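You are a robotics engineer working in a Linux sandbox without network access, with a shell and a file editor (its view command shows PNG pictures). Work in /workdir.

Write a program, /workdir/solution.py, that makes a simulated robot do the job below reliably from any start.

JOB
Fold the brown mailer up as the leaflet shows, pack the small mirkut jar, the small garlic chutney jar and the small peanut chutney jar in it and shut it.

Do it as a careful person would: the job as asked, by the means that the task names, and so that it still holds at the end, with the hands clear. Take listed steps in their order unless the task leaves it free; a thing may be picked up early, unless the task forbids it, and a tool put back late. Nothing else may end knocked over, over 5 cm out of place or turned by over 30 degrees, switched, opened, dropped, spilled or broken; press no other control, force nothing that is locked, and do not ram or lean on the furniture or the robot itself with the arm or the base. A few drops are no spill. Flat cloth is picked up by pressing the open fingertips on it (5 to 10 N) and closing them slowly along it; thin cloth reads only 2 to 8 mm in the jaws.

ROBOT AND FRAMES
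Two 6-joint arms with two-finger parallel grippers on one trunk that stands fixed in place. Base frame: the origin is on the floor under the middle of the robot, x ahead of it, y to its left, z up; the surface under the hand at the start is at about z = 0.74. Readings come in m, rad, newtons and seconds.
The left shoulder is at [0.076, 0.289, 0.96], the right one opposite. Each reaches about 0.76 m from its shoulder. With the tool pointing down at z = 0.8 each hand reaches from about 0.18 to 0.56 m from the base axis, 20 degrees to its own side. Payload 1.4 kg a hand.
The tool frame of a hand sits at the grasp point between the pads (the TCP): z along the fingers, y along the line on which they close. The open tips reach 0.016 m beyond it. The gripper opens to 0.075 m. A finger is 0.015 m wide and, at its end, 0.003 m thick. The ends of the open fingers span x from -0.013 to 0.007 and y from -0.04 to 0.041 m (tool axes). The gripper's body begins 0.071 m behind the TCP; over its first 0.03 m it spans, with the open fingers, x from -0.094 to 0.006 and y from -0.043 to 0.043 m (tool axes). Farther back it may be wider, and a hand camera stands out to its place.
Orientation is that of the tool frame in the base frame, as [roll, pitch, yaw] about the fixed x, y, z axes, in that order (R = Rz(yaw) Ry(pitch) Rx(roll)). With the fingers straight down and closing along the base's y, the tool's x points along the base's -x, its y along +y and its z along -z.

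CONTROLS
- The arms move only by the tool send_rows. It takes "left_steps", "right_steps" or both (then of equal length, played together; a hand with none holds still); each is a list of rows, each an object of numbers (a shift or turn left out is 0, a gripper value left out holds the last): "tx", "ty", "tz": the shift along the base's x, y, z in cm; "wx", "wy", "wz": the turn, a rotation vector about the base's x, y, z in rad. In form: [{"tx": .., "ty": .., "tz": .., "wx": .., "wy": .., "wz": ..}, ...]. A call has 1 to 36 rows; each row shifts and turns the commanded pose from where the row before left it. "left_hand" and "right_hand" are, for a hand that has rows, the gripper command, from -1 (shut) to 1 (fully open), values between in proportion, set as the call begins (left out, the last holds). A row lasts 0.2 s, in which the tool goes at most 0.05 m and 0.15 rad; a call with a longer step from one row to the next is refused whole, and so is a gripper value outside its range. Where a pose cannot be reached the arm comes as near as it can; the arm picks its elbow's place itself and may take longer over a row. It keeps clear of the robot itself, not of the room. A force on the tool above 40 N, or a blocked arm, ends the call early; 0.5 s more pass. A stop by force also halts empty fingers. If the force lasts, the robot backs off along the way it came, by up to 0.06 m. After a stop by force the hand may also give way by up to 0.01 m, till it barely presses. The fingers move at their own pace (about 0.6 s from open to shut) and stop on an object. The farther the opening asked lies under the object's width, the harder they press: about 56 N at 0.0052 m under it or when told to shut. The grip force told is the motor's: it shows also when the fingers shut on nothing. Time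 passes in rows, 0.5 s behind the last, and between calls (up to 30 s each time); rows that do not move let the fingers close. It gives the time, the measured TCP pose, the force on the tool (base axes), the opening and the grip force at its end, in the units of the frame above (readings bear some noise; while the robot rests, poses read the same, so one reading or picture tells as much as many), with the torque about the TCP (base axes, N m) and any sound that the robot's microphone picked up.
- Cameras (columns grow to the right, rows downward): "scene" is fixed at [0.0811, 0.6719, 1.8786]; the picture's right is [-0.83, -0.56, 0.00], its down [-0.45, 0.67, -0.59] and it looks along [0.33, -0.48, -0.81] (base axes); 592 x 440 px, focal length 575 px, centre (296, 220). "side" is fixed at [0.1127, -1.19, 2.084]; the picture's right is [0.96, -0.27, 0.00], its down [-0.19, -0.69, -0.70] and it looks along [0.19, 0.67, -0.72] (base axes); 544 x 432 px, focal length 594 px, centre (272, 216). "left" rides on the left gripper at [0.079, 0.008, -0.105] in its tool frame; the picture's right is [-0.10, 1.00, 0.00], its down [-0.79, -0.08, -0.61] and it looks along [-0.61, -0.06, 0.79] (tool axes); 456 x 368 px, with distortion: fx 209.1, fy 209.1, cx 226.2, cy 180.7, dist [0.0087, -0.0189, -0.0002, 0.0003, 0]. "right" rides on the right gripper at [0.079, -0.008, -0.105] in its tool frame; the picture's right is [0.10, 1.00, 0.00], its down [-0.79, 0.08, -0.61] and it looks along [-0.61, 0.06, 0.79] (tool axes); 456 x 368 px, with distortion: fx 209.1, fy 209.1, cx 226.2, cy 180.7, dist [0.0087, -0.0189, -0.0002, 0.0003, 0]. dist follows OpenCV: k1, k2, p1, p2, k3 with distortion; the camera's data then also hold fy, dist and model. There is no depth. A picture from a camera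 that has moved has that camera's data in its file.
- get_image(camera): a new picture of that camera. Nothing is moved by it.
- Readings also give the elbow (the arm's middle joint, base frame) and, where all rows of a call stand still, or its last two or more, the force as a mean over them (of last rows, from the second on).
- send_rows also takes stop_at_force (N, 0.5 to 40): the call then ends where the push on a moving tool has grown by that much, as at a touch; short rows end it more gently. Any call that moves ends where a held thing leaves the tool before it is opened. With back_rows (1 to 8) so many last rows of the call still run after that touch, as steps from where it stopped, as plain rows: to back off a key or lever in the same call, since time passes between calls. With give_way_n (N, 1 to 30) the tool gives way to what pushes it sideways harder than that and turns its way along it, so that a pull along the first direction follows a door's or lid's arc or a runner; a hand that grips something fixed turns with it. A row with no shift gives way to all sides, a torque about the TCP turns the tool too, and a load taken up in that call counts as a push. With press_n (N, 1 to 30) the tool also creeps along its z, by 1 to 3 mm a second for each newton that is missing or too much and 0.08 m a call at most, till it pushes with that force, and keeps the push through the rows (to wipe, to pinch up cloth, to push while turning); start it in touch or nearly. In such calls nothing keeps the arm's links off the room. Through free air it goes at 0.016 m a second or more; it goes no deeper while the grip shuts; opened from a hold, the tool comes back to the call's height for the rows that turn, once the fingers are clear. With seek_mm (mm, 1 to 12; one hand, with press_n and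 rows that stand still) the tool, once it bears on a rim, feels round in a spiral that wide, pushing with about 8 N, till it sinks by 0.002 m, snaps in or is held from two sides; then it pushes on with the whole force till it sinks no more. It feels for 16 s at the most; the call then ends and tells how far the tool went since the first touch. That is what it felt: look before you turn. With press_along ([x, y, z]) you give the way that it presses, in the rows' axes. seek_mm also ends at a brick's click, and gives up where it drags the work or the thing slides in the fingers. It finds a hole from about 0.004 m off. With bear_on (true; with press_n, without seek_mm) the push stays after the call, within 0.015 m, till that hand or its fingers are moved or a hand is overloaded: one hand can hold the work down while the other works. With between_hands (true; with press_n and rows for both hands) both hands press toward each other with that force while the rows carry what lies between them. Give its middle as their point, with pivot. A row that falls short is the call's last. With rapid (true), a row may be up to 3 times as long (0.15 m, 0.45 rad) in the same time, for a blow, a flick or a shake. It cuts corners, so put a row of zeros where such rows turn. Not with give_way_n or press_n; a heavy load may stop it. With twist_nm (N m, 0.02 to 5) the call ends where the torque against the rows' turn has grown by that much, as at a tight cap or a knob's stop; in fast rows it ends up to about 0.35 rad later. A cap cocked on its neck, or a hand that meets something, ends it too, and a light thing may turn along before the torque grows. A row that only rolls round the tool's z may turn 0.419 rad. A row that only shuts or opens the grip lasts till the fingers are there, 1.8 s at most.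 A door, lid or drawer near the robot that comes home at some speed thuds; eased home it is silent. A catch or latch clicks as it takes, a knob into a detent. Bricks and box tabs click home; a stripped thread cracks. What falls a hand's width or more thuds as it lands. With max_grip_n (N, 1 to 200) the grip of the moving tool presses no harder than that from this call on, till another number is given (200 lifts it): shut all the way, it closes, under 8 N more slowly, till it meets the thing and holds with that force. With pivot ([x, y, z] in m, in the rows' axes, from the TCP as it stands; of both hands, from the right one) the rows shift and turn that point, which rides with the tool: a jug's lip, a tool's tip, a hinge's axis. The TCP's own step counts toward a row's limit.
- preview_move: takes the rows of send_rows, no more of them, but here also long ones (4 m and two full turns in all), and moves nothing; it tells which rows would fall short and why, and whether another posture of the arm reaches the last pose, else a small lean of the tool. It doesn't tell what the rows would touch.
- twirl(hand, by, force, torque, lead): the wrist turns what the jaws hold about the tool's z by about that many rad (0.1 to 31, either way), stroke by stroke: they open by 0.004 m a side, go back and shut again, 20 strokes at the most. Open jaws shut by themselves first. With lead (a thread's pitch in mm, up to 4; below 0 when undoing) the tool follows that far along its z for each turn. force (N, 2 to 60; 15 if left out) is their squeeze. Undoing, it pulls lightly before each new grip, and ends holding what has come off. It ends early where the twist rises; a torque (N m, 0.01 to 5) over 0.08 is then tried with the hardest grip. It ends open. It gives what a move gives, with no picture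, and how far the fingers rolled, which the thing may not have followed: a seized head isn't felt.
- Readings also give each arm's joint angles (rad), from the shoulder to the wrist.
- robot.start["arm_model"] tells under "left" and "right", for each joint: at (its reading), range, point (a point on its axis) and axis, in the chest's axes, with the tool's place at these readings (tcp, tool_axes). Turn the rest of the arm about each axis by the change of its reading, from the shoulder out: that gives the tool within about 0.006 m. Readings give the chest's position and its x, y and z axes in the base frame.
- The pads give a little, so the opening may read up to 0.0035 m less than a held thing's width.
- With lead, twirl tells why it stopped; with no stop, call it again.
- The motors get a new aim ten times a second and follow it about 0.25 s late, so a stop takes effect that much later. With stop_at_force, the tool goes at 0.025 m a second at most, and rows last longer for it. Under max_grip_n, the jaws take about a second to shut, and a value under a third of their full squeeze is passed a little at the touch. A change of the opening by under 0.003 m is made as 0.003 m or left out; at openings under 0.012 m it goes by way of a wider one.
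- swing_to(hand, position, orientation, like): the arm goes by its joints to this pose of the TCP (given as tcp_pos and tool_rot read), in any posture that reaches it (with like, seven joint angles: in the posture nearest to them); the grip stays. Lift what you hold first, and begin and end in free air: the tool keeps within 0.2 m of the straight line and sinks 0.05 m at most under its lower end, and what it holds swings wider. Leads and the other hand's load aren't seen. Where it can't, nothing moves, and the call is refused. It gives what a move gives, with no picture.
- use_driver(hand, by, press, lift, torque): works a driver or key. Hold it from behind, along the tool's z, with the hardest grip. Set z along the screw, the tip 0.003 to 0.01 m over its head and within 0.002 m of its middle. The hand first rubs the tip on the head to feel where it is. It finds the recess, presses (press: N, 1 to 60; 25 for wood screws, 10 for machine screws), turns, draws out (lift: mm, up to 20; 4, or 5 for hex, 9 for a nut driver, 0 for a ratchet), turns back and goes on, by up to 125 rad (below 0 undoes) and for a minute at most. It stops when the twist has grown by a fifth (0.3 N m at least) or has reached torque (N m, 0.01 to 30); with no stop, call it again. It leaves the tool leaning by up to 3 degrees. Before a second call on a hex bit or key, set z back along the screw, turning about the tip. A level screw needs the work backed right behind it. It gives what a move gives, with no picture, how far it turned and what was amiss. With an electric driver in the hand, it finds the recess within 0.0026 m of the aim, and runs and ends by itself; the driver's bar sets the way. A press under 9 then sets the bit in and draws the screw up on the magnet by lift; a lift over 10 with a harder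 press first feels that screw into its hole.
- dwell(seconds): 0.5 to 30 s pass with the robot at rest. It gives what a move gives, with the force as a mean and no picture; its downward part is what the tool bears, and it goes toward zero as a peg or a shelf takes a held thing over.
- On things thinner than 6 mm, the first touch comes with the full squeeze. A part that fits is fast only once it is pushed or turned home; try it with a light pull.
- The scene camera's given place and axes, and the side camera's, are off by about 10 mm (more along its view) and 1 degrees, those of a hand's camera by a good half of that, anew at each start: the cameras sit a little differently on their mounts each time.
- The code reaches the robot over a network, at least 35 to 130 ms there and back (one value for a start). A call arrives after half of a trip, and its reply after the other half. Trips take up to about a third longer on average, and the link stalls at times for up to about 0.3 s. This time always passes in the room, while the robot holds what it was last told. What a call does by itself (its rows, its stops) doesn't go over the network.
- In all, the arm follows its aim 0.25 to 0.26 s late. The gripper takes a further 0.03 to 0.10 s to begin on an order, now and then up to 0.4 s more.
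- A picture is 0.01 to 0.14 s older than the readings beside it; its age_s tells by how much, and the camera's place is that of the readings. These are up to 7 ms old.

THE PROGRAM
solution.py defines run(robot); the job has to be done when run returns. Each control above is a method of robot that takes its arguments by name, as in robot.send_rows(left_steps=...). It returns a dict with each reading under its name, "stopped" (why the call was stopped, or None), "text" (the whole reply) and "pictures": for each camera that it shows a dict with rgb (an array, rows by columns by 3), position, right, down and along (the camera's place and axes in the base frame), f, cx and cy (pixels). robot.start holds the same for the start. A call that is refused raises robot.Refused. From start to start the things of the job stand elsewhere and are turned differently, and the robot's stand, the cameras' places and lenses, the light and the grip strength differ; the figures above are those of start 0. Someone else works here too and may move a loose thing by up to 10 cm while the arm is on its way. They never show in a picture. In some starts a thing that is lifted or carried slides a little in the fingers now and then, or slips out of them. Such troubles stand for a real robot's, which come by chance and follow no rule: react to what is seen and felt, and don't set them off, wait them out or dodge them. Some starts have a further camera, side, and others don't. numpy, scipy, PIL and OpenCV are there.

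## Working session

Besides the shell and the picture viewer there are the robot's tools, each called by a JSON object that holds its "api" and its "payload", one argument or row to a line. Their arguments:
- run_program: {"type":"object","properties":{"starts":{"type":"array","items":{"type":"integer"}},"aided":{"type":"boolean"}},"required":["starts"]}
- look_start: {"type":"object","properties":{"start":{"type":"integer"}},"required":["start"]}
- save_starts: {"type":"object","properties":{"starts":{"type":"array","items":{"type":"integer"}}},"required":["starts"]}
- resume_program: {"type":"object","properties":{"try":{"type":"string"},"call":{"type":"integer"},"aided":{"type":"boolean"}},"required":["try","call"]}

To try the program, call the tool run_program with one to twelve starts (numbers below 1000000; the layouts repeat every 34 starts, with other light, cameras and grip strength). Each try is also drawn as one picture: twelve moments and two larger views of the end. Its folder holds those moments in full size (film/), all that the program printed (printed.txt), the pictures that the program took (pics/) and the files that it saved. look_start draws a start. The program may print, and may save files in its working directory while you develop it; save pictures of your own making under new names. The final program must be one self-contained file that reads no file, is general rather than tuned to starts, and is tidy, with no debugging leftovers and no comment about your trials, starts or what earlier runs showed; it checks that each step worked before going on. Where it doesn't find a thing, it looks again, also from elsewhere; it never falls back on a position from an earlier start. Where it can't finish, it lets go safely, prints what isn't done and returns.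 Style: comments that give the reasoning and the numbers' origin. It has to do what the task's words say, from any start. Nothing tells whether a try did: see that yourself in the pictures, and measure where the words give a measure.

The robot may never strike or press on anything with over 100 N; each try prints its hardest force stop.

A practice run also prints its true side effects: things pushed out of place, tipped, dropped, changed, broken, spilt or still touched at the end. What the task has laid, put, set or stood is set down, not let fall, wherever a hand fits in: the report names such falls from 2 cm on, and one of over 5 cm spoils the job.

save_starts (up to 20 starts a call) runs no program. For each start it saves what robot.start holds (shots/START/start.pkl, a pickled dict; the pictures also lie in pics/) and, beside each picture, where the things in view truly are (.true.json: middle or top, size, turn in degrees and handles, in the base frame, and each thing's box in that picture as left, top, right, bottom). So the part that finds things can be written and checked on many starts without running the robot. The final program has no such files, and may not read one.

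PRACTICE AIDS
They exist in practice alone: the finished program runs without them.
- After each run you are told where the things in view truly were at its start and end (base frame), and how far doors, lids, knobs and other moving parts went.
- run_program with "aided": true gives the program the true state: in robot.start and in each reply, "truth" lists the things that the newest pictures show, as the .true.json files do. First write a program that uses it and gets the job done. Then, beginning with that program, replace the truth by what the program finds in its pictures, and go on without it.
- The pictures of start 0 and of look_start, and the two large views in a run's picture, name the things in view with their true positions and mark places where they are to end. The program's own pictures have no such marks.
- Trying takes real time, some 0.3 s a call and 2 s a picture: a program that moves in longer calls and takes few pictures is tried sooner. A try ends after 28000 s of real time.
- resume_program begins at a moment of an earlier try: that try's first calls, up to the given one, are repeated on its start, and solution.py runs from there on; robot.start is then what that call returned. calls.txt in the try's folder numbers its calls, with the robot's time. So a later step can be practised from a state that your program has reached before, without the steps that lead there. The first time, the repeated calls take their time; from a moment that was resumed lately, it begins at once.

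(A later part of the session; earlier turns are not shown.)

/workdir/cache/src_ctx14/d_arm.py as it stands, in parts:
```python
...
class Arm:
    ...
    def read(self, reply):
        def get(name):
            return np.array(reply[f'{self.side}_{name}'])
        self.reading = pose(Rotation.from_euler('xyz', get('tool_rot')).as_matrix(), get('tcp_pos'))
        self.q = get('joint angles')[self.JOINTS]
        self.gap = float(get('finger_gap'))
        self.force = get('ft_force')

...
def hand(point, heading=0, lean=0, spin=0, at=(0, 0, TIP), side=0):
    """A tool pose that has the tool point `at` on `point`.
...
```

```bash
cd /workdir; python3 tools/lg.py 088_start34 | sed -n '/ tuck /,$p' | cut -c1-200;  python3 tools/lg.py 088_start46 | sed -n '/raise_back/,/pack_jar/p' | cut -c1-200; grep -a -B7 -A3 "force on the tool passed" runs/088_start56/printed.txt | grep -av extra | sed -E 's/ F[=~].*//; s/ +/ /g' | cut -c1-140
```

```text
734 tuck (423,119,3) L2 T75 SHORTlb 
778 wing (434,116,2) rW55 <left (row 6: the arm would meet the robot's body; short by 0.005 > BLOCKED a hand was stopped: out of reach 
802 wing (386,140,15) rW55 T62 
806 wing (386,140,15) rW55 m m 
836 recentre (419,118,3) SHORTlb 
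878 wing (432,116,1) rW59 SHORTlb 
920 wing (436,115,1) rW98 
964 wing (435,116,1) lW97 
1004 shut (437,116,1) L91 T88>112 jars [(([8.3, 44.6, 25. ]), 0), (([1.8, -3.1, 25. ]), 0), (([-2.8, -52.9, 25. ]), 0)] t t t DONE
353 raise_back (407,118,1) F86 B88 rbe-12 lbe-12 t0 
393 back_ear (408,118,2) B75 rbe84 
428 front_ear (406,115,1) F88 rfe83 
466 back_ear (409,114,-1) B75 lbe79 
504 front_ear (408,116,-0) F87 lfe83 
532 lift_side (409,116,-1) B68 rO0 rT-2>3 rI16>2 
560 lift_side (410,115,-1) rO34 rT1>8 rI22>12 MISS 2 
588 square_up (404,120,1) B88 rT1>8 rI22>10 <left> 
697 side (406,119,1) rO52 rT40>60 rI76>53 
724 square_up (403,123,2) B87 rT40>60 rI76>53 <row 20 (left hand): the force on the tool passed its limit at 47 N (th> BLOCKED a hand was stopped: stopped in row 20 
756 side (405,140,4) rO52 rT40>56 rI76>60 
783 square_up (396,144,6) B88 rT40>53 rI76>60 m m 
815 recentre (422,120,4) rT40>50 rI76>63 
923 side (424,119,4) rO52 rT40>50 rI75>63 
951 square_up (413,124,6) B87 rT40>50 rI75>63 <'click, click'> 
1016 side (415,124,7) rfe90 rbe90 rO90 rT87>112 rI93>72 
1046 lift_side (417,125,7) lO41 lT11 lI7 <row 2 (right hand): the force on the tool passed its limit at 40 N (th> <'click, click'> 
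1110 side (416,126,8) lfe90>85 lbe90 lO90 lT90>76 lI89>108 j 
1147 pack_jar (416,127,7) j 
 r tip[ 32.6 -84. 37.9] lag[ -6.7 -7.3 -17.6][-1. 2. 0.] E[ 1.4 0.3 -3.8] g34.0
[585] low: (413,122,0) y3 t0
 r tip[ 35.1 -88.7 32.5] lag[ -3.1 -0.3 -10.5][-0. 1. 0.] E[ 3.1 1.8 -6.4] g23.5
[588] drawn: (414,122,0) y3 t0
 r tip[ 36.3 -90.3 34.9] lag[15.2 8.7 27. ][ 3. -4. -0.] E[-0.9 -0.6 5.1] g21.9
[590] squeezed: (414,122,3) y3 t1
 r tip[ 36.2 -89.8 39.8] lag[15.2 8.1 22.1][ 2. -4. -1.] E[ 0.1 -0.2 3.4] g16.2
 STOP stopped in row 1 (left hand): the force on the tool passed its limit at 57 N (the readings are from after the stop); the commanded pos
[597] low: (413,121,0) y3 t0
 r tip[ 33.2 -88. 22.6] lag[-1.2 -1. -0.6][-0. -0. 0.] E[-0.1 0.5 -2.4] g24.0
[599] drawn: (413,121,1) y3 t0
--
 r tip[ 30.4 -101.1 20.3] lag[-72.8 -56.8 -88.5][-11. 16. 1.] E[ -4.1 -2.7 -10.8] g8.6
[608] eased 45: (414,120,0) y2 t0
 r tip[ 29.9 -102. 19.3] lag[-72.3 -56. -87.4][-10. 16. 1.] E[ -4.1 -2.7 -10.6] g8.4
[610] eased 10: (414,120,0) y2 t0
 r tip[ 29.9 -102. 19.3] lag[-72.3 -56. -87.4][-10. 16. 1.] E[ -4.1 -2.7 -10.6] g8.4
[611] eased 5: (414,120,0) y2 t0
 r tip[ 30. -102. 19.3] lag[-72.4 -56. -87.4][-10. 16. 1.] E[ -4.2 -2.7 -10.6] g8.6
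 STOP stopped in row 1 (right hand): the force on the tool passed its limit at 68 N (the readings are from after the stop); the commanded po
[617] squeezed: (416,119,0) y2 t0
 r tip[ 33. -98.4 20.6] lag[-1. 3.4 -1.6][1. 0. 1.] E[ 0.2 0.6 -0.7] g8.4
```

```bash
cd /workdir && sed -n '/    def roll_side/,/    def pack_jar/p' src/f_fold.py; python3 tools/lg.py 088_start56 '== fold_side_r' '^LOC' | sed -E 's/ F[=~].* rO/ rO/; s/ l[OTI][=~]-?[0-9]+//g; s/ [rl]W[=~]-?[0-9]+//g; s/ [LT][=~]-?[0-9]+//g' | cut -c1-150 | tail -22
```

```text
    def roll_side(self, worker):
        """Sweep the flap up and over the ears with one finger of the open hand, until the hand stands astride the
        wall, and narrow the fingers as the inner wall goes down.
        """
        rig, s, name = self.rig, sign(worker), worker.side + ' '
        begin, curl = self.angles[name + 'outer'], self.angles[name + 'rim'] + self.angles[name + 'inner']

        def inner(y, z, inward=0, down=0, side=0, lean=42, x=30, gap=62):
            pad = (0, -s * gap / 2, 16)
            return self.push(worker, self.at((x, s * y, z), 0, lean, 0, -s * side, pad), (0, -s * inward, -down), pad)

        def outer(angle, inward, side, clear=1.5):
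            pad, (c, sine) = (0, s * 31, 16), cs(angle)
            T = self.at((20, s * (98.2 + 54 * c + clear * sine), 1.5 + 54 * sine - clear * c), 0, 36, 0, -s * side, pad)
            return self.push(worker, T, (0, -s * inward, 0), pad)
        if curl < 35:
            _, reach, top = 1000 * np.abs(apply(fold(self.angles)[name + 'inner'], mm(0, s * 236, 0)))
            low = np.clip(top - 14, 70, 92)  # the finger has to catch the flap under its end
            path = [inner(*step) for step in ((max(225, reach + 25), 150, 0, 0, 5, 24, 0), (max(225, reach + 25), low, 0, 0, 5, 24, 0),
                                              (190, low, 0, 0, 0, 30, 5),
                                              (120, 108, 1, 0, 8, 36, 20), (75, 108, 3, 1, 8), (54, 90, 3, 3, 5), (52, 72, 2, 4))]
        elif curl < 88:  # it has sprung back half rolled: push on the inner wall wherever that is
            spots = [apply(fold(self.angles | {name + 'outer': angle})[name + 'inner'], mm(0, s * 212, -clear))
                     for angle, clear in ((begin, 25), (begin, 0), ((begin + 90) / 2, 0), (90, 0))]
            path = [inner(1000 * s * y, 1000 * z, force, force, 8, 36, 20) for (_, y, z), force in zip(spots, (0, 1, 2, 3))]
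            path.append(inner(52, 70, 2, 4))
        else:  # the inner wall would curl up outside the ears: the outer finger raises the wall first
            path = [raised(outer(begin, 0, 42, 22), 40), outer(begin, 0, 42, 22), outer(begin + 15, 2, 42), outer(90, 4, 40), outer(90, 4, 15)]
        rig.move({worker: path + [inner(50, 58, 2, 3)]}, speed=0.1)
        self.note('astride', worker)
        rig.move({worker: [inner(53, 50, 1, 3, gap=50), inner(55, 38, 1, 2, gap=50)]}, speed=0.05, gaps={worker: 0.05}, max_grip_n=50, hold=1)
        self.note('down', worker)
        rig.move({worker: [inner(67, 34, 1, 1, gap=34), inner(71, 26, 0, 1, gap=34)]}, speed=0.05, gaps={worker: 0.034})
        self.note('34', worker)

    def lock_side(self, worker, holder, hold):
        """Squeeze the wall's three layers together and press the rim down with the palm until both tabs click.

        Pressed too early, the tabs stand on the bottom beside their slots and jam. So the fingers first close low on
        the wall and slide up it, which draws the tabs outward.
        """
        rig, s, clicks = self.rig, sign(worker), self.rig.clicks

        def astride(z, up=0, y=95):
            return self.push(worker, self.at((32, s * y, z), 0, 44), (0, 0, up))

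        def palm(force):
            return self.push(worker, self.at((32, s * 95, 19), 0, 44), (0, 0, -force), (0, 0, -64))
        for force in (20, 22, 24, 24):
            if rig.clicks >= clicks + 2:
                break
            try:
                if not worker.gap < 0.0145:
                    rig.move({worker: astride(22, y=89)}, speed=0.06, gaps={worker: 0.024})
                    rig.settle(worker, most=4, within=0.003)
                    self.note('low', worker)
                    worker.load = np.zeros(3)
                    rig.move({worker: [astride(24, 1, 93), astride(32, 5)]}, speed=0.03, gaps={worker: 0}, max_grip_n=10, hold=2)
                    self.note('drawn', worker)
                rig.grip({worker: 0}, max_grip_n=55, hold=5)
                self.note('squeezed', worker)
                if worker.gap < 0.0065:  # three layers of card read 8 to 9 mm
                    break
                if worker.gap > 0.011:
                    rig.grip({worker: 0.024})
                    continue
                rig.grip({worker: 0}, max_grip_n=16, hold=3)
                rig.move({worker: [palm(8), palm(force)]}, speed=0.07, hold=1)
                self.note(f'press {force}', worker)
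                # The tabs find their slots when the inner wall is pressed flat or when it is let go.
                # The grip eases by steps, or the palm would drop on the rim.
                for gap, squeeze in ((0, 45), (0, 10), (0, 5), (0.014, 45))[rig.clicks >= clicks + 2:]:
                    rig.grip({worker: gap}, max_grip_n=squeeze, hold=4)
                    self.note(f'eased {squeeze}', worker)
            except Blocked:  # a stop on force has taken the push off both hands
                rig.move({holder: self.push(holder, hold, (0, s * 3, -17))}, speed=0.08)
            rig.move({worker: palm(0)}, speed=0.1)
        return rig.clicks > clicks

    def pack_jar(self, name, y):
##### 088_start56

== fold_side_r call 464
 mailer [399.2 121.2] 10 err [0. -1.1 -0.5]
[549] down: (393,124,0) y10 rO=40 rT=5 rI=10 l tip[-58 -31 44] lag[0 -2 -1] E[-0 -0 -0] g35.6
[551] held: (393,124,1) y10 rO=40 rT=5 rI=10 l tip[-57 -32 45] lag[-1 -1 -1] E[-0 -0 -0] g2.4
[552] drag: (401,122,1) y6 rO=40 rT=5 rI=10 l tip[-56 -30 46] lag[1 -1 -2 ] E[0 -0 -1] g2.4
[553] drag: (413,122,1) y3 rO=40 rT=5 rI=10 l tip[-56 -30 45] lag[-0 0 -2] E[0 0 -1] g2.4
[554] drag: (413,122,1) y3 rO=40 rT=5 rI=10 l tip[-55 -31 46] lag[-1 0 -2] E[0 0 -1] g2.4
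[555] drag: (413,122,1) y3 rO=40 rT=5 rI=10 l tip[-55 -31 46] lag[-1 0 -2] E[0 0 -1] g2.4
 mailer [420. 118.] 2 err [0.8 -2.4 -1. ]
LOC [564] recentre: (419,120,3)
```

```bash
cd /workdir && python3 - <<'E'
import glob,re
for f in sorted(glob.glob('runs/08[38]_*/printed.txt')):
    L=open(f,errors='ignore').read().split('\n'); o=f.split('start')[1][:2]; on=False
    for i,l in enumerate(L):
        if l.startswith('== '): on='fold_side' in l; o+=' |' if on else ''
        if not on: continue
        m=re.match(r'\[\d+\] (press \d+|eased \d+):',l)
        if m:
            t=re.findall(r'-?\d+\.?\d*',L[i+1]); s=f" {m[1][0]}{float(t[2]):.0f}"
            o+=s+(f"y{abs(float(t[1])):.0f}" if m[1][0]=='p' else '')
        if "'heard'" in l: o+='*'*l.count('click')
        m=re.search(r'STOP.*\((\w)\w+ hand.*limit at (\d+)',l)
        if m: o+=f' <{m[1]}{m[2]}>'
    print(o)
E
```

```text
40 |** p28y96 e17 e17 e15 |** p23y96 e18 e18 e16
42 |** p24y96 e18 e14 e13 | <r40>** p16y98 e16 e16 e15
43 |** p25y96 e16 e16 e15 |** p20y96 e20 e19 e17
45 |** p25y96 e16 e16 e15 |** p24y97 e22 e16 e15
50 | p23y99 e22** e17 e17 e15 |** p20y96 e17 e17 e16
52 |** p21y98 e18 e17 e16 |** p21y97 e18 e17 e16
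61 |** p27y97 e18 e18 e16 | <r40>** p18y99 e15 e15 e14
62 | p20y95 e20** e20 e11 e10 |** p22y100 e18 e18 e17
34 |** p26y94 e18 e15 e14 | <r40>** p22y103 e20 e19 e18
46 | p20y97 e20 e16 e16 e16 p15y97 e15 e15 e15 e14 p12y99 e12 e12 e12 e12 p14y97 e14 e14 e14 e13 | <l47> | p15y98 e16 e16 e16 e15 p14y98 e14 e14 e14 e13 p12y99 e13 e13 e13 e12 p14y98 e13 e13 e13 e12 | p16y96 e16 e16 e16 e15 p14y97 e14 e14 e14** e11 | <r40>** p15y100 e15 e14 e14
53 |** p25y95 e16 e16 e14 | <r40>** p20y96 e18 e17 e16
54 | p22y96** e22 e22 e22 <r41> |** p19y98 e19 e17 e17
56 | <l57> p20y101 e19 e19 e19 <r68>** p10y104 e11 e10 e11 |** p24y98 e21 e18 e17
58 |** p24y96 e16 e16 e14 |** p18y98 e18 e18 e17
```

```bash
cd /workdir && python3 tools/lg.py 088_start46 '== lift_side_r ' '== square_up2' | sed -E 's/ [lr][fb]e[=~]/ /g; s/ l[OTI][=~]-?[0-9]+//g; s/ [rl]W[=~]-?[0-9]+//g; s/ [LT][=~]-?[0-9]+//g; s/ lag\[[^]]*\]//g; s/\([0-9,]*\) y-?[0-9]+//' | grep -v "eased 10\|eased 5" | cut -c1-130 | head -34;  python3 tools/lg.py 088_start46 '== fold_side_r4' '^LOC' | sed -E 's/ [lr][fb]e[=~]/ /g; s/ l[OTI][=~]-?[0-9]+//g; s/ [rl]W[=~]-?[0-9]+//g; s/ [LT][=~]-?[0-9]+//g; s/ lag\[[^]]*\]//g; s/\([0-9,]*\) y-?[0-9]+//' | tail -13 | cut -c1-130
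```

```text
##### 088_start46

== lift_side_r call 395
[521] a14:  F=87 B=68 83 83 84 79 rT=15 rI=16 r tip[1 -199 43] E[-1 7 2] g51.5
[525] swept:  F=87 B=68 83 83 84 79 rT~15 rI~16 r tip[-7 -53 125] E[0 0 -0] g51.0
LOC [532] lift_side: (409,116,-1) B68 rO0 rT-2>3 rI16>2
== lift_side_r2 call 419
[550] a14:  F=87 B=68 83 83 84 79 rT=14 rI=48 r tip[2 -173 56] E[0 4 -1] g51.2
[554] swept:  F=86 B=68 87 83 84 79 rO=74 rT=11 rI=47 r tip[-5 -55 131] E[1 1 -2] g51.0
LOC [560] lift_side: (410,115,-1) rO34 rT1>8 rI22>12
== square_up call 443
 MISS 2 mm
[577] nudged:  F=91 B=92 86 83 88 79 rO=33 rI~22 l tip[31 56 203] E[-3 0 1] g0.0 r tip[-60 -34 42] E[0 -1 -5] g2.6
LOC [588] square_up: (404,120,1) B88 rT1>8 rI22>10
== fold_side_r call 467
[605] astride:  F=88 B=86 89 83 89 79 rO=86 rT=17 rI=100 r tip[25 -73 55] E[0 0 -2] g63.2
[607] down:  F=88 B=86 90 83 89 79 rO=89 rT=14 rI=118 r tip[26 -75 41] E[1 0 -3] g49.7
[608] 34:  F=88 B=86 90 83 90 79 rO=90 rT=14 rI=138 r tip[30 -85 31] E[1 -0 -2] g31.7
 STOP stopped in row 1 (right hand): the held thing left the tool
[616] low:  F=88 B=86 90 83 90 79 rO=90 rT=31 rI=131 r tip[33 -89 27] E[3 1 -5 ] g22.6
[618] drawn:  F=88 B=86 90 83 90 79 rO=90 rT=45 rI=126 r tip[33 -91 29] E[-1 -1 6] g15.1
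[620] squeezed:  F=88 B=86 90 83 90 79 rO=90 rT=57 rI=123 r tip[33 -95 30] E[-1 -0 6] g8.1
[626] press 20:  F=88 B=86 90 83 90 79 rO=90 rT=60 rI=119 r tip[30 -97 20] E[-3 -3 -10] g8.6
[627] eased 45:  F=88 B=86 90 83 90 79 rO=90 rT=60 rI=119 r tip[30 -97 20] E[-3 -3 -10] g8.3
[633] eased 45:  F=88 B=86 90 83 90 78 rO=90 rT=70 rI=105 r tip[29 -95 16] E[-4 -3 -8] g14.0
[638] squeezed:  F=88 B=86 90 83 90 78 rO=90 rT=66 rI=114 r tip[33 -96 21] E[0 0 -1] g8.3
[643] press 22:  F=88 B=86 90 83 90 78 rO=90 rT=67 rI=113 r tip[29 -97 15] E[-4 -4 -9 ] g8.8
[645] eased 45:  F=88 B=86 90 83 90 78 rO=90 rT=67 rI=113 r tip[29 -97 15] E[-4 -4 -9 ] g8.3
[650] eased 45:  F=88 B=86 90 83 90 78 rO=90 rT=72 rI=102 r tip[29 -94 14 ] E[-4 -4 -8] g15.6
[655] squeezed:  F=88 B=85 90 83 90 78 rO=90 rT=66 rI=114 r tip[34 -96 21] E[0 0 -1] g8.6
[660] press 24:  F=88 B=85 90 83 90 78 rO=90 rT=66 rI=114 r tip[28 -99 12] E[-5 -4 -9] g8.6
[661] eased 45:  F=88 B=85 90 83 90 78 rO=90 rT=66 rI=114 r tip[28 -99 12] E[-5 -4 -9] g8.3
[668] eased 45:  F=87 B=85 90 83 90 78 rO=90 rT=70 rI=109 r tip[28 -97 12] E[-5 -4 -9] g14.0
[672] squeezed:  F=86 B=85 90 83 90 78 rO=90 rT=68 rI=112 r tip[33 -96 22] E[0 0 -1] g8.6
[982] press 20:  F=88 B=85 90 83 90 78 rO=90 rT=60 rI=119 r tip[29 -96 16] E[-4 -3 -8] g8.6
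[983] eased 45:  F=88 B=85 90 83 90 78 rO=90 rT=60 rI=119 r tip[29 -96 16] E[-4 -3 -8] g8.3
[985] eased 10:  F=88 B=85 90 83 90 78 rO=90 rT=60 rI=119 r tip[29 -96 16] E[-4 -3 -8] g8.3
[987] eased 5:  F=88 B=85 90 83 90 78 rO=90 rT=60 rI=119 r tip[29 -96 16] E[-4 -3 -8] g8.3
[989] eased 45:  F=88 B=85 90 83 90 78 rO=90 rT=66 rI=108 r tip[29 -94 15 ] E[-4 -3 -8 ] g14.3
[994] squeezed:  F=86 B=85 90 83 90 78 rO=90 rT=68 rI=112 r tip[33 -96 22] E[0 0 -1] g8.3
[998] press 22:  F=86 B=85 90 83 90 78 rO=90 rT=68 rI=112 r tip[28 -97 14] E[-5 -4 -8] g8.8
[1000] eased 45:  F=86 B=85 90 83 90 78 rO=90 rT=68 rI=112 r tip[28 -97 14] E[-5 -4 -8] g8.3
[1002] eased 10:  F=86 B=85 90 83 90 78 rO=90 rT=69 rI=111 r tip[28 -97 14] E[-5 -4 -8] g9.1
[1004] eased 5:  F=86 B=85 90 83 90 78 rO=90 rT=76 rI=105 r tip[29 -97 14] E[-5 -4 -8] g9.4
 extra {'heard': 'click, click'}
[1006] eased 45:  F=88 B=88 90 83 90 78 rO=90 rT=87 rI=93 r tip[27 -96 11] E[-5 -4 -8] g14.3
LOC [1016] fold_side: (415,124,7) rfe90 rbe90 rO90 rT87>112 rI93>72
```

```bash
cd /workdir && python3 tools/lg.py 088_start34 '== fold_wing_r ' '== fold_wing_l' | sed -E 's/ F[=~].* lI[=~][0-9]+//; s/ [lr][OTI][=~]-?[0-9]+//g' | grep -v "drag\|mailer\|down:" | cut -c1-190 | head -34; sed -n '/    def hold_side/,/    def fold_wing/p' src/f_fold.py; python3 - <<'E'
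import glob,re
o=[]
for f in sorted(glob.glob('/workdir/runs/08[238]_*/printed.txt')):
    L=open(f,errors='ignore').read().split('\n'); s=f.split('start')[1][:2]+':'
    for i,l in enumerate(L):
        if l.startswith('== fold_wing'): w=l.split()[1][10]
        m=re.match(r'\[\d+\] pushed: ',l)
        if m and 'w' in dir() and w:
            a=re.search(w+r'W[=~](-?\d+)',l); s+=f" {w}{a[1] if a else '?'}"; w=None
    o.append(s)
print(' | '.join(o))
E
```

```text
##### 088_start34

== fold_wing_r call 649
 SHORT [('left ', "(row 6: the arm would meet the robot's body; short by 0.014 m and 0.052 rad; no clear post")]
[747] held: (423,130,0) y4 L=2 T~75 l tip[-15 96 47] lag[-81 25 -52] E[-10 1 -1] g9.0
[759] pushed: (424,130,1) y4 L=-2 rW=136 T=76 r tip[67 -65 123] lag[2 3 -1] E[3 5 -2] g70.0
[766] squeezed: (424,130,0) y4 rW=124 T=75 r tip[48 -56 115] lag[5 1 7] E[0 -0 1] g53.0
LOC [778] fold_wing: (434,116,2) rW55
== fold_wing_r2 call 705
 extra {'left hand out of reach, approached as far as the arm can': "row 6 (row 6: the arm would meet the robot's body; short by 0.005 m and 0.017 rad)"}
BLOCKED a hand was stopped: out of reach
LOC [802] fold_wing: (386,140,15) rW55 T62
LOC [806] fold_wing: (386,140,15) rW55
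== fold_wing_r3 call 736
[822] held: (375,152,0) y18 rW=55 T~62 l tip[-56 -29 44] lag[-1 1 -1 ] E[0 0 -0] g2.5
LOC [836] recentre: (419,118,3)
 SHORT [('left ', "(row 5: the arm would meet the robot's body; short by 0.006 m and 0.017 rad; no clear post")]
[847] held: (421,130,0) y3 rW=55 T~62 l tip[-12 97 46] lag[-83 24 -51] E[-9 1 -2] g9.0
[859] pushed: (422,130,0) y3 rW=138 T=62 r tip[66 -62 121] lag[3 -0 1] E[2 2 -1] g69.0
[865] squeezed: (422,130,0) y3 L=-2 rW=125 T=63 r tip[49 -54 116] lag[4 -1 6] E[-0 -1 1] g52.7
LOC [878] fold_wing: (432,116,1) rW59
== fold_wing_r4 call 839
 SHORT [('left ', "(row 6: the arm would meet the robot's body; short by 0.006 m and 0.017 rad; no clear post")]
[889] held: (426,129,0) y3 rW=59 T~63 l tip[-20 98 48] lag[-79 22 -54] E[-11 1 -0] g9.0
[900] pushed: (427,129,1) y3 rW=139 T=64 r tip[66 -62 121] lag[3 -0 1] E[2 2 -1] g70.7
[908] squeezed: (426,129,1) y3 L=2 rW=172 T~64 r tip[60 -61 119] lag[-7 6 3] E[-1 1 0] g11.5
LOC [920] fold_wing: (436,115,1) rW98
== fold_wing_l call 891
    def hold_side(self, arm):
        return self.at((-22, sign(arm) * 95, 52), 0, 50)

    def grip_side(self, arm):
        """Hold the mailer by a side wall and press it on the table, or it would slide away from the other hand."""
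        rig, hold = self.rig, self.hold_side(arm)
        rig.move({arm: raised(hold, 35)}, gaps={arm: 0.03}, speed=0.08)
        rig.settle(arm)
        rig.move({arm: hold}, speed=0.08)
        rig.grip({arm: 0}, max_grip_n=35, hold=4)
        rig.move({arm: self.push(arm, hold, (0, 0, -14))}, speed=0.08)

    def leave_side(self, arm):
        rig, hold = self.rig, self.hold_side(arm)
        rig.move({arm: arm.tool}, speed=0.08)
        rig.grip({arm: 0.03})
        rig.move({arm: [raised(hold, 30), self.at((-50, sign(arm) * 105, 110), 0, 42), self.at((-50, sign(arm) * 190, 140), 0, 42)]})

    def fold_wing(self, worker, holder):
36: r141 l143 | 38: r140 l144 | 39: r142 l140 | 41: r136 l144 | 57: r139 l142 l144 | 63: r141 l143 | 40: r143 l146 | 42: r142 l142 | 43: r142 l143 | 45: r142 l142 | 50: r141 l142 | 52: r142 l143 | 61: r141 l143 | 62: r140 l144 | 34: r136 r138 r139 l142 | 46: r140 l142 | 53: r142 l142 | 54: r139 l142 | 56: r142 l141 | 58: r139 l144
```

```bash
cd /workdir && for s in 53 56 58; do python3 tools/lg.py 088_start$s '== fold_wing_r ' 'pushed' | grep -a "held\|SHORT" | sed -E 's/ F[=~].* T[=~][0-9]+//' | cut -c1-130; done; sed -n '/    def anchor/,/    def grip/p' src/d_arm.py; sed -n 705,722p runs/088_start34/calls.txt | tr '\n' ';'
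```

```text
[764] held: (419,119,0) y8 T~76 l tip[-23 96 50] lag[-66 32 -48] E[-8 2 -3] g9.0
[858] held: (422,122,0) y2 L=2 T~74 l tip[-26 95 51] lag[-72 25 -54] E[-9 1 -2 ] g8.9
 SHORT [('left ', "(row 6: the arm would meet the robot's body; short by 0.01 m and 0.035 rad; no clear postu")]
[844] held: (422,129,0) y4 T~77 l tip[-18 95 48] lag[-78 28 -50] E[-11 2 1] g9.0
    def anchor(self, arm, q):
        """Rows are relative, so an error in the command would stay for good. swing_to sets it outright."""
        T = arm.chain(q)[0]
        try:
            self.take(self.robot.swing_to(hand=arm.side, position=T[:3, 3].tolist(), like=np.insert(q, 2, 0).tolist(),
                                          orientation=Rotation.from_matrix(T[:3, :3]).as_euler('xyz').tolist()))
        except self.robot.Refused as reason:
            raise Blocked(str(reason))
        arm.command, arm.command_q, arm.lost = T, q, False
        self.halted()

    def plan(self, joints, longest):
        """For each arm, its command row by row through these joint angles; None if the robot can't follow."""
        for care in range(3):
            plans = {arm: [(arm.command, arm.command_q)] for arm in joints}
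            for goals in zip(*joints.values()):
                legs = {arm: (plans[arm][-1], arm.spared(q, care)) for arm, q in zip(joints, goals)}
                n, excess = 0, 2
                while excess > 1:  # as many rows as it takes to keep each within the limits of a row
                    n = max(n + 1, int(n * excess) - 1)
                    parts = {arm: arm.sweep(*first, last, n) for arm, (first, last) in legs.items()}
                    spans = np.array([offset(b[0], a[0]) for part in parts.values() for a, b in zip(part, part[1:])])
                    excess = max(np.linalg.norm(spans[:, :3], axis=1).max() / longest,
                                 np.linalg.norm(spans[:, 3:], axis=1).max() / 0.148)
                for arm, part in parts.items():
                    plans[arm] += part[1:]
            # A row that falls short leaves the command where only the robot knows it, so ask first.
            picks = np.unique(np.linspace(0, len(plans[arm]) - 1, 37).round().astype(int))
            preview = self.robot.preview_move(**rows({arm: [plan[k] for k in picks] for arm, plan in plans.items()}))
            if 'fall short' not in preview['text']:
                return plans
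        return None

    def halted(self):
        """Follow the robot in resetting the commands if the last call was cut short; says why it was."""
        reason = self.reply['stopped'] or ''
        short = [arm for arm in self.arms.values() if any(key.startswith(arm.side + ' hand out of') for key in self.reply)]
        for arm in self.arms.values() if reason else short:
            arm.resync()
        return reason or ('out of reach' if short else '')

    def play(self, plans, hold, gaps, options):
        """Send the planned rows and `hold` rows of rest, 36 a call."""
        plans = {arm: plan + plan[-1:] * hold for arm, plan in plans.items()}
        while (length := len(next(iter(plans.values())))) > 1:
            hands = {arm.side + '_hand': float(np.clip(2 * gaps[arm] / MAX_GAP - 1, -1, 1)) for arm in plans if arm in gaps}
            self.take(self.robot.send_rows(**rows({arm: plan[:37] for arm, plan in plans.items()}), **hands, **options))
            idle = {arm: [(arm.command, arm.command_q)] * length for arm in self.arms.values()}
            reason, done = self.halted(), min(36, length - 1)
            if not reason:
                plans = {arm: plan[done:] for arm, plan in plans.items()}
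                for arm, plan in plans.items():
                    arm.command, arm.command_q = plan[0]
            elif 'left the tool' in reason and not self.laden:
                # Card that turns between the fingers counts as lost, which also takes the push off
                # the other hand. Lead both back to the plan.
                done = min(done, int(re.search(r'row (\d+)', reason).group(1)))
                plans = {arm: [(blend(arm.command, plan[done][0], t), plan[done][1]) for t in np.arange(5) / 5] + plan[done:]
                         for arm, plan in (idle | plans).items()}
            else:
                raise Blocked('a hand was stopped: ' + reason)

    def grip(self, gaps, hold=3, **options):
705 778.3 s get_image;706 779.9 s preview_move;707 782.1 s send_rows;708 782.1 s preview_move;709 783.5 s send_rows;710 783.6 s preview_move;711 784.8 s send_rows;712 784.9 s preview_move;713 787.3 s send_rows;714 787.4 s preview_move;715 789.2 s send_rows;716 789.3 s preview_move;717 791.0 s send_rows;718 791.0 s preview_move;719 792.2 s send_rows;720 792.3 s preview_move;721 794.6 s send_rows;722 794.6 s preview_move;
```

```bash
cd /workdir && wc -l src/*.py
```

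```text
   107 src/a_base.py
   100 src/b_mailer.py
   464 src/c_view.py
   396 src/d_arm.py
   256 src/e_setup.py
   591 src/f_fold.py
   361 src/g_job.py
  2275 total
```

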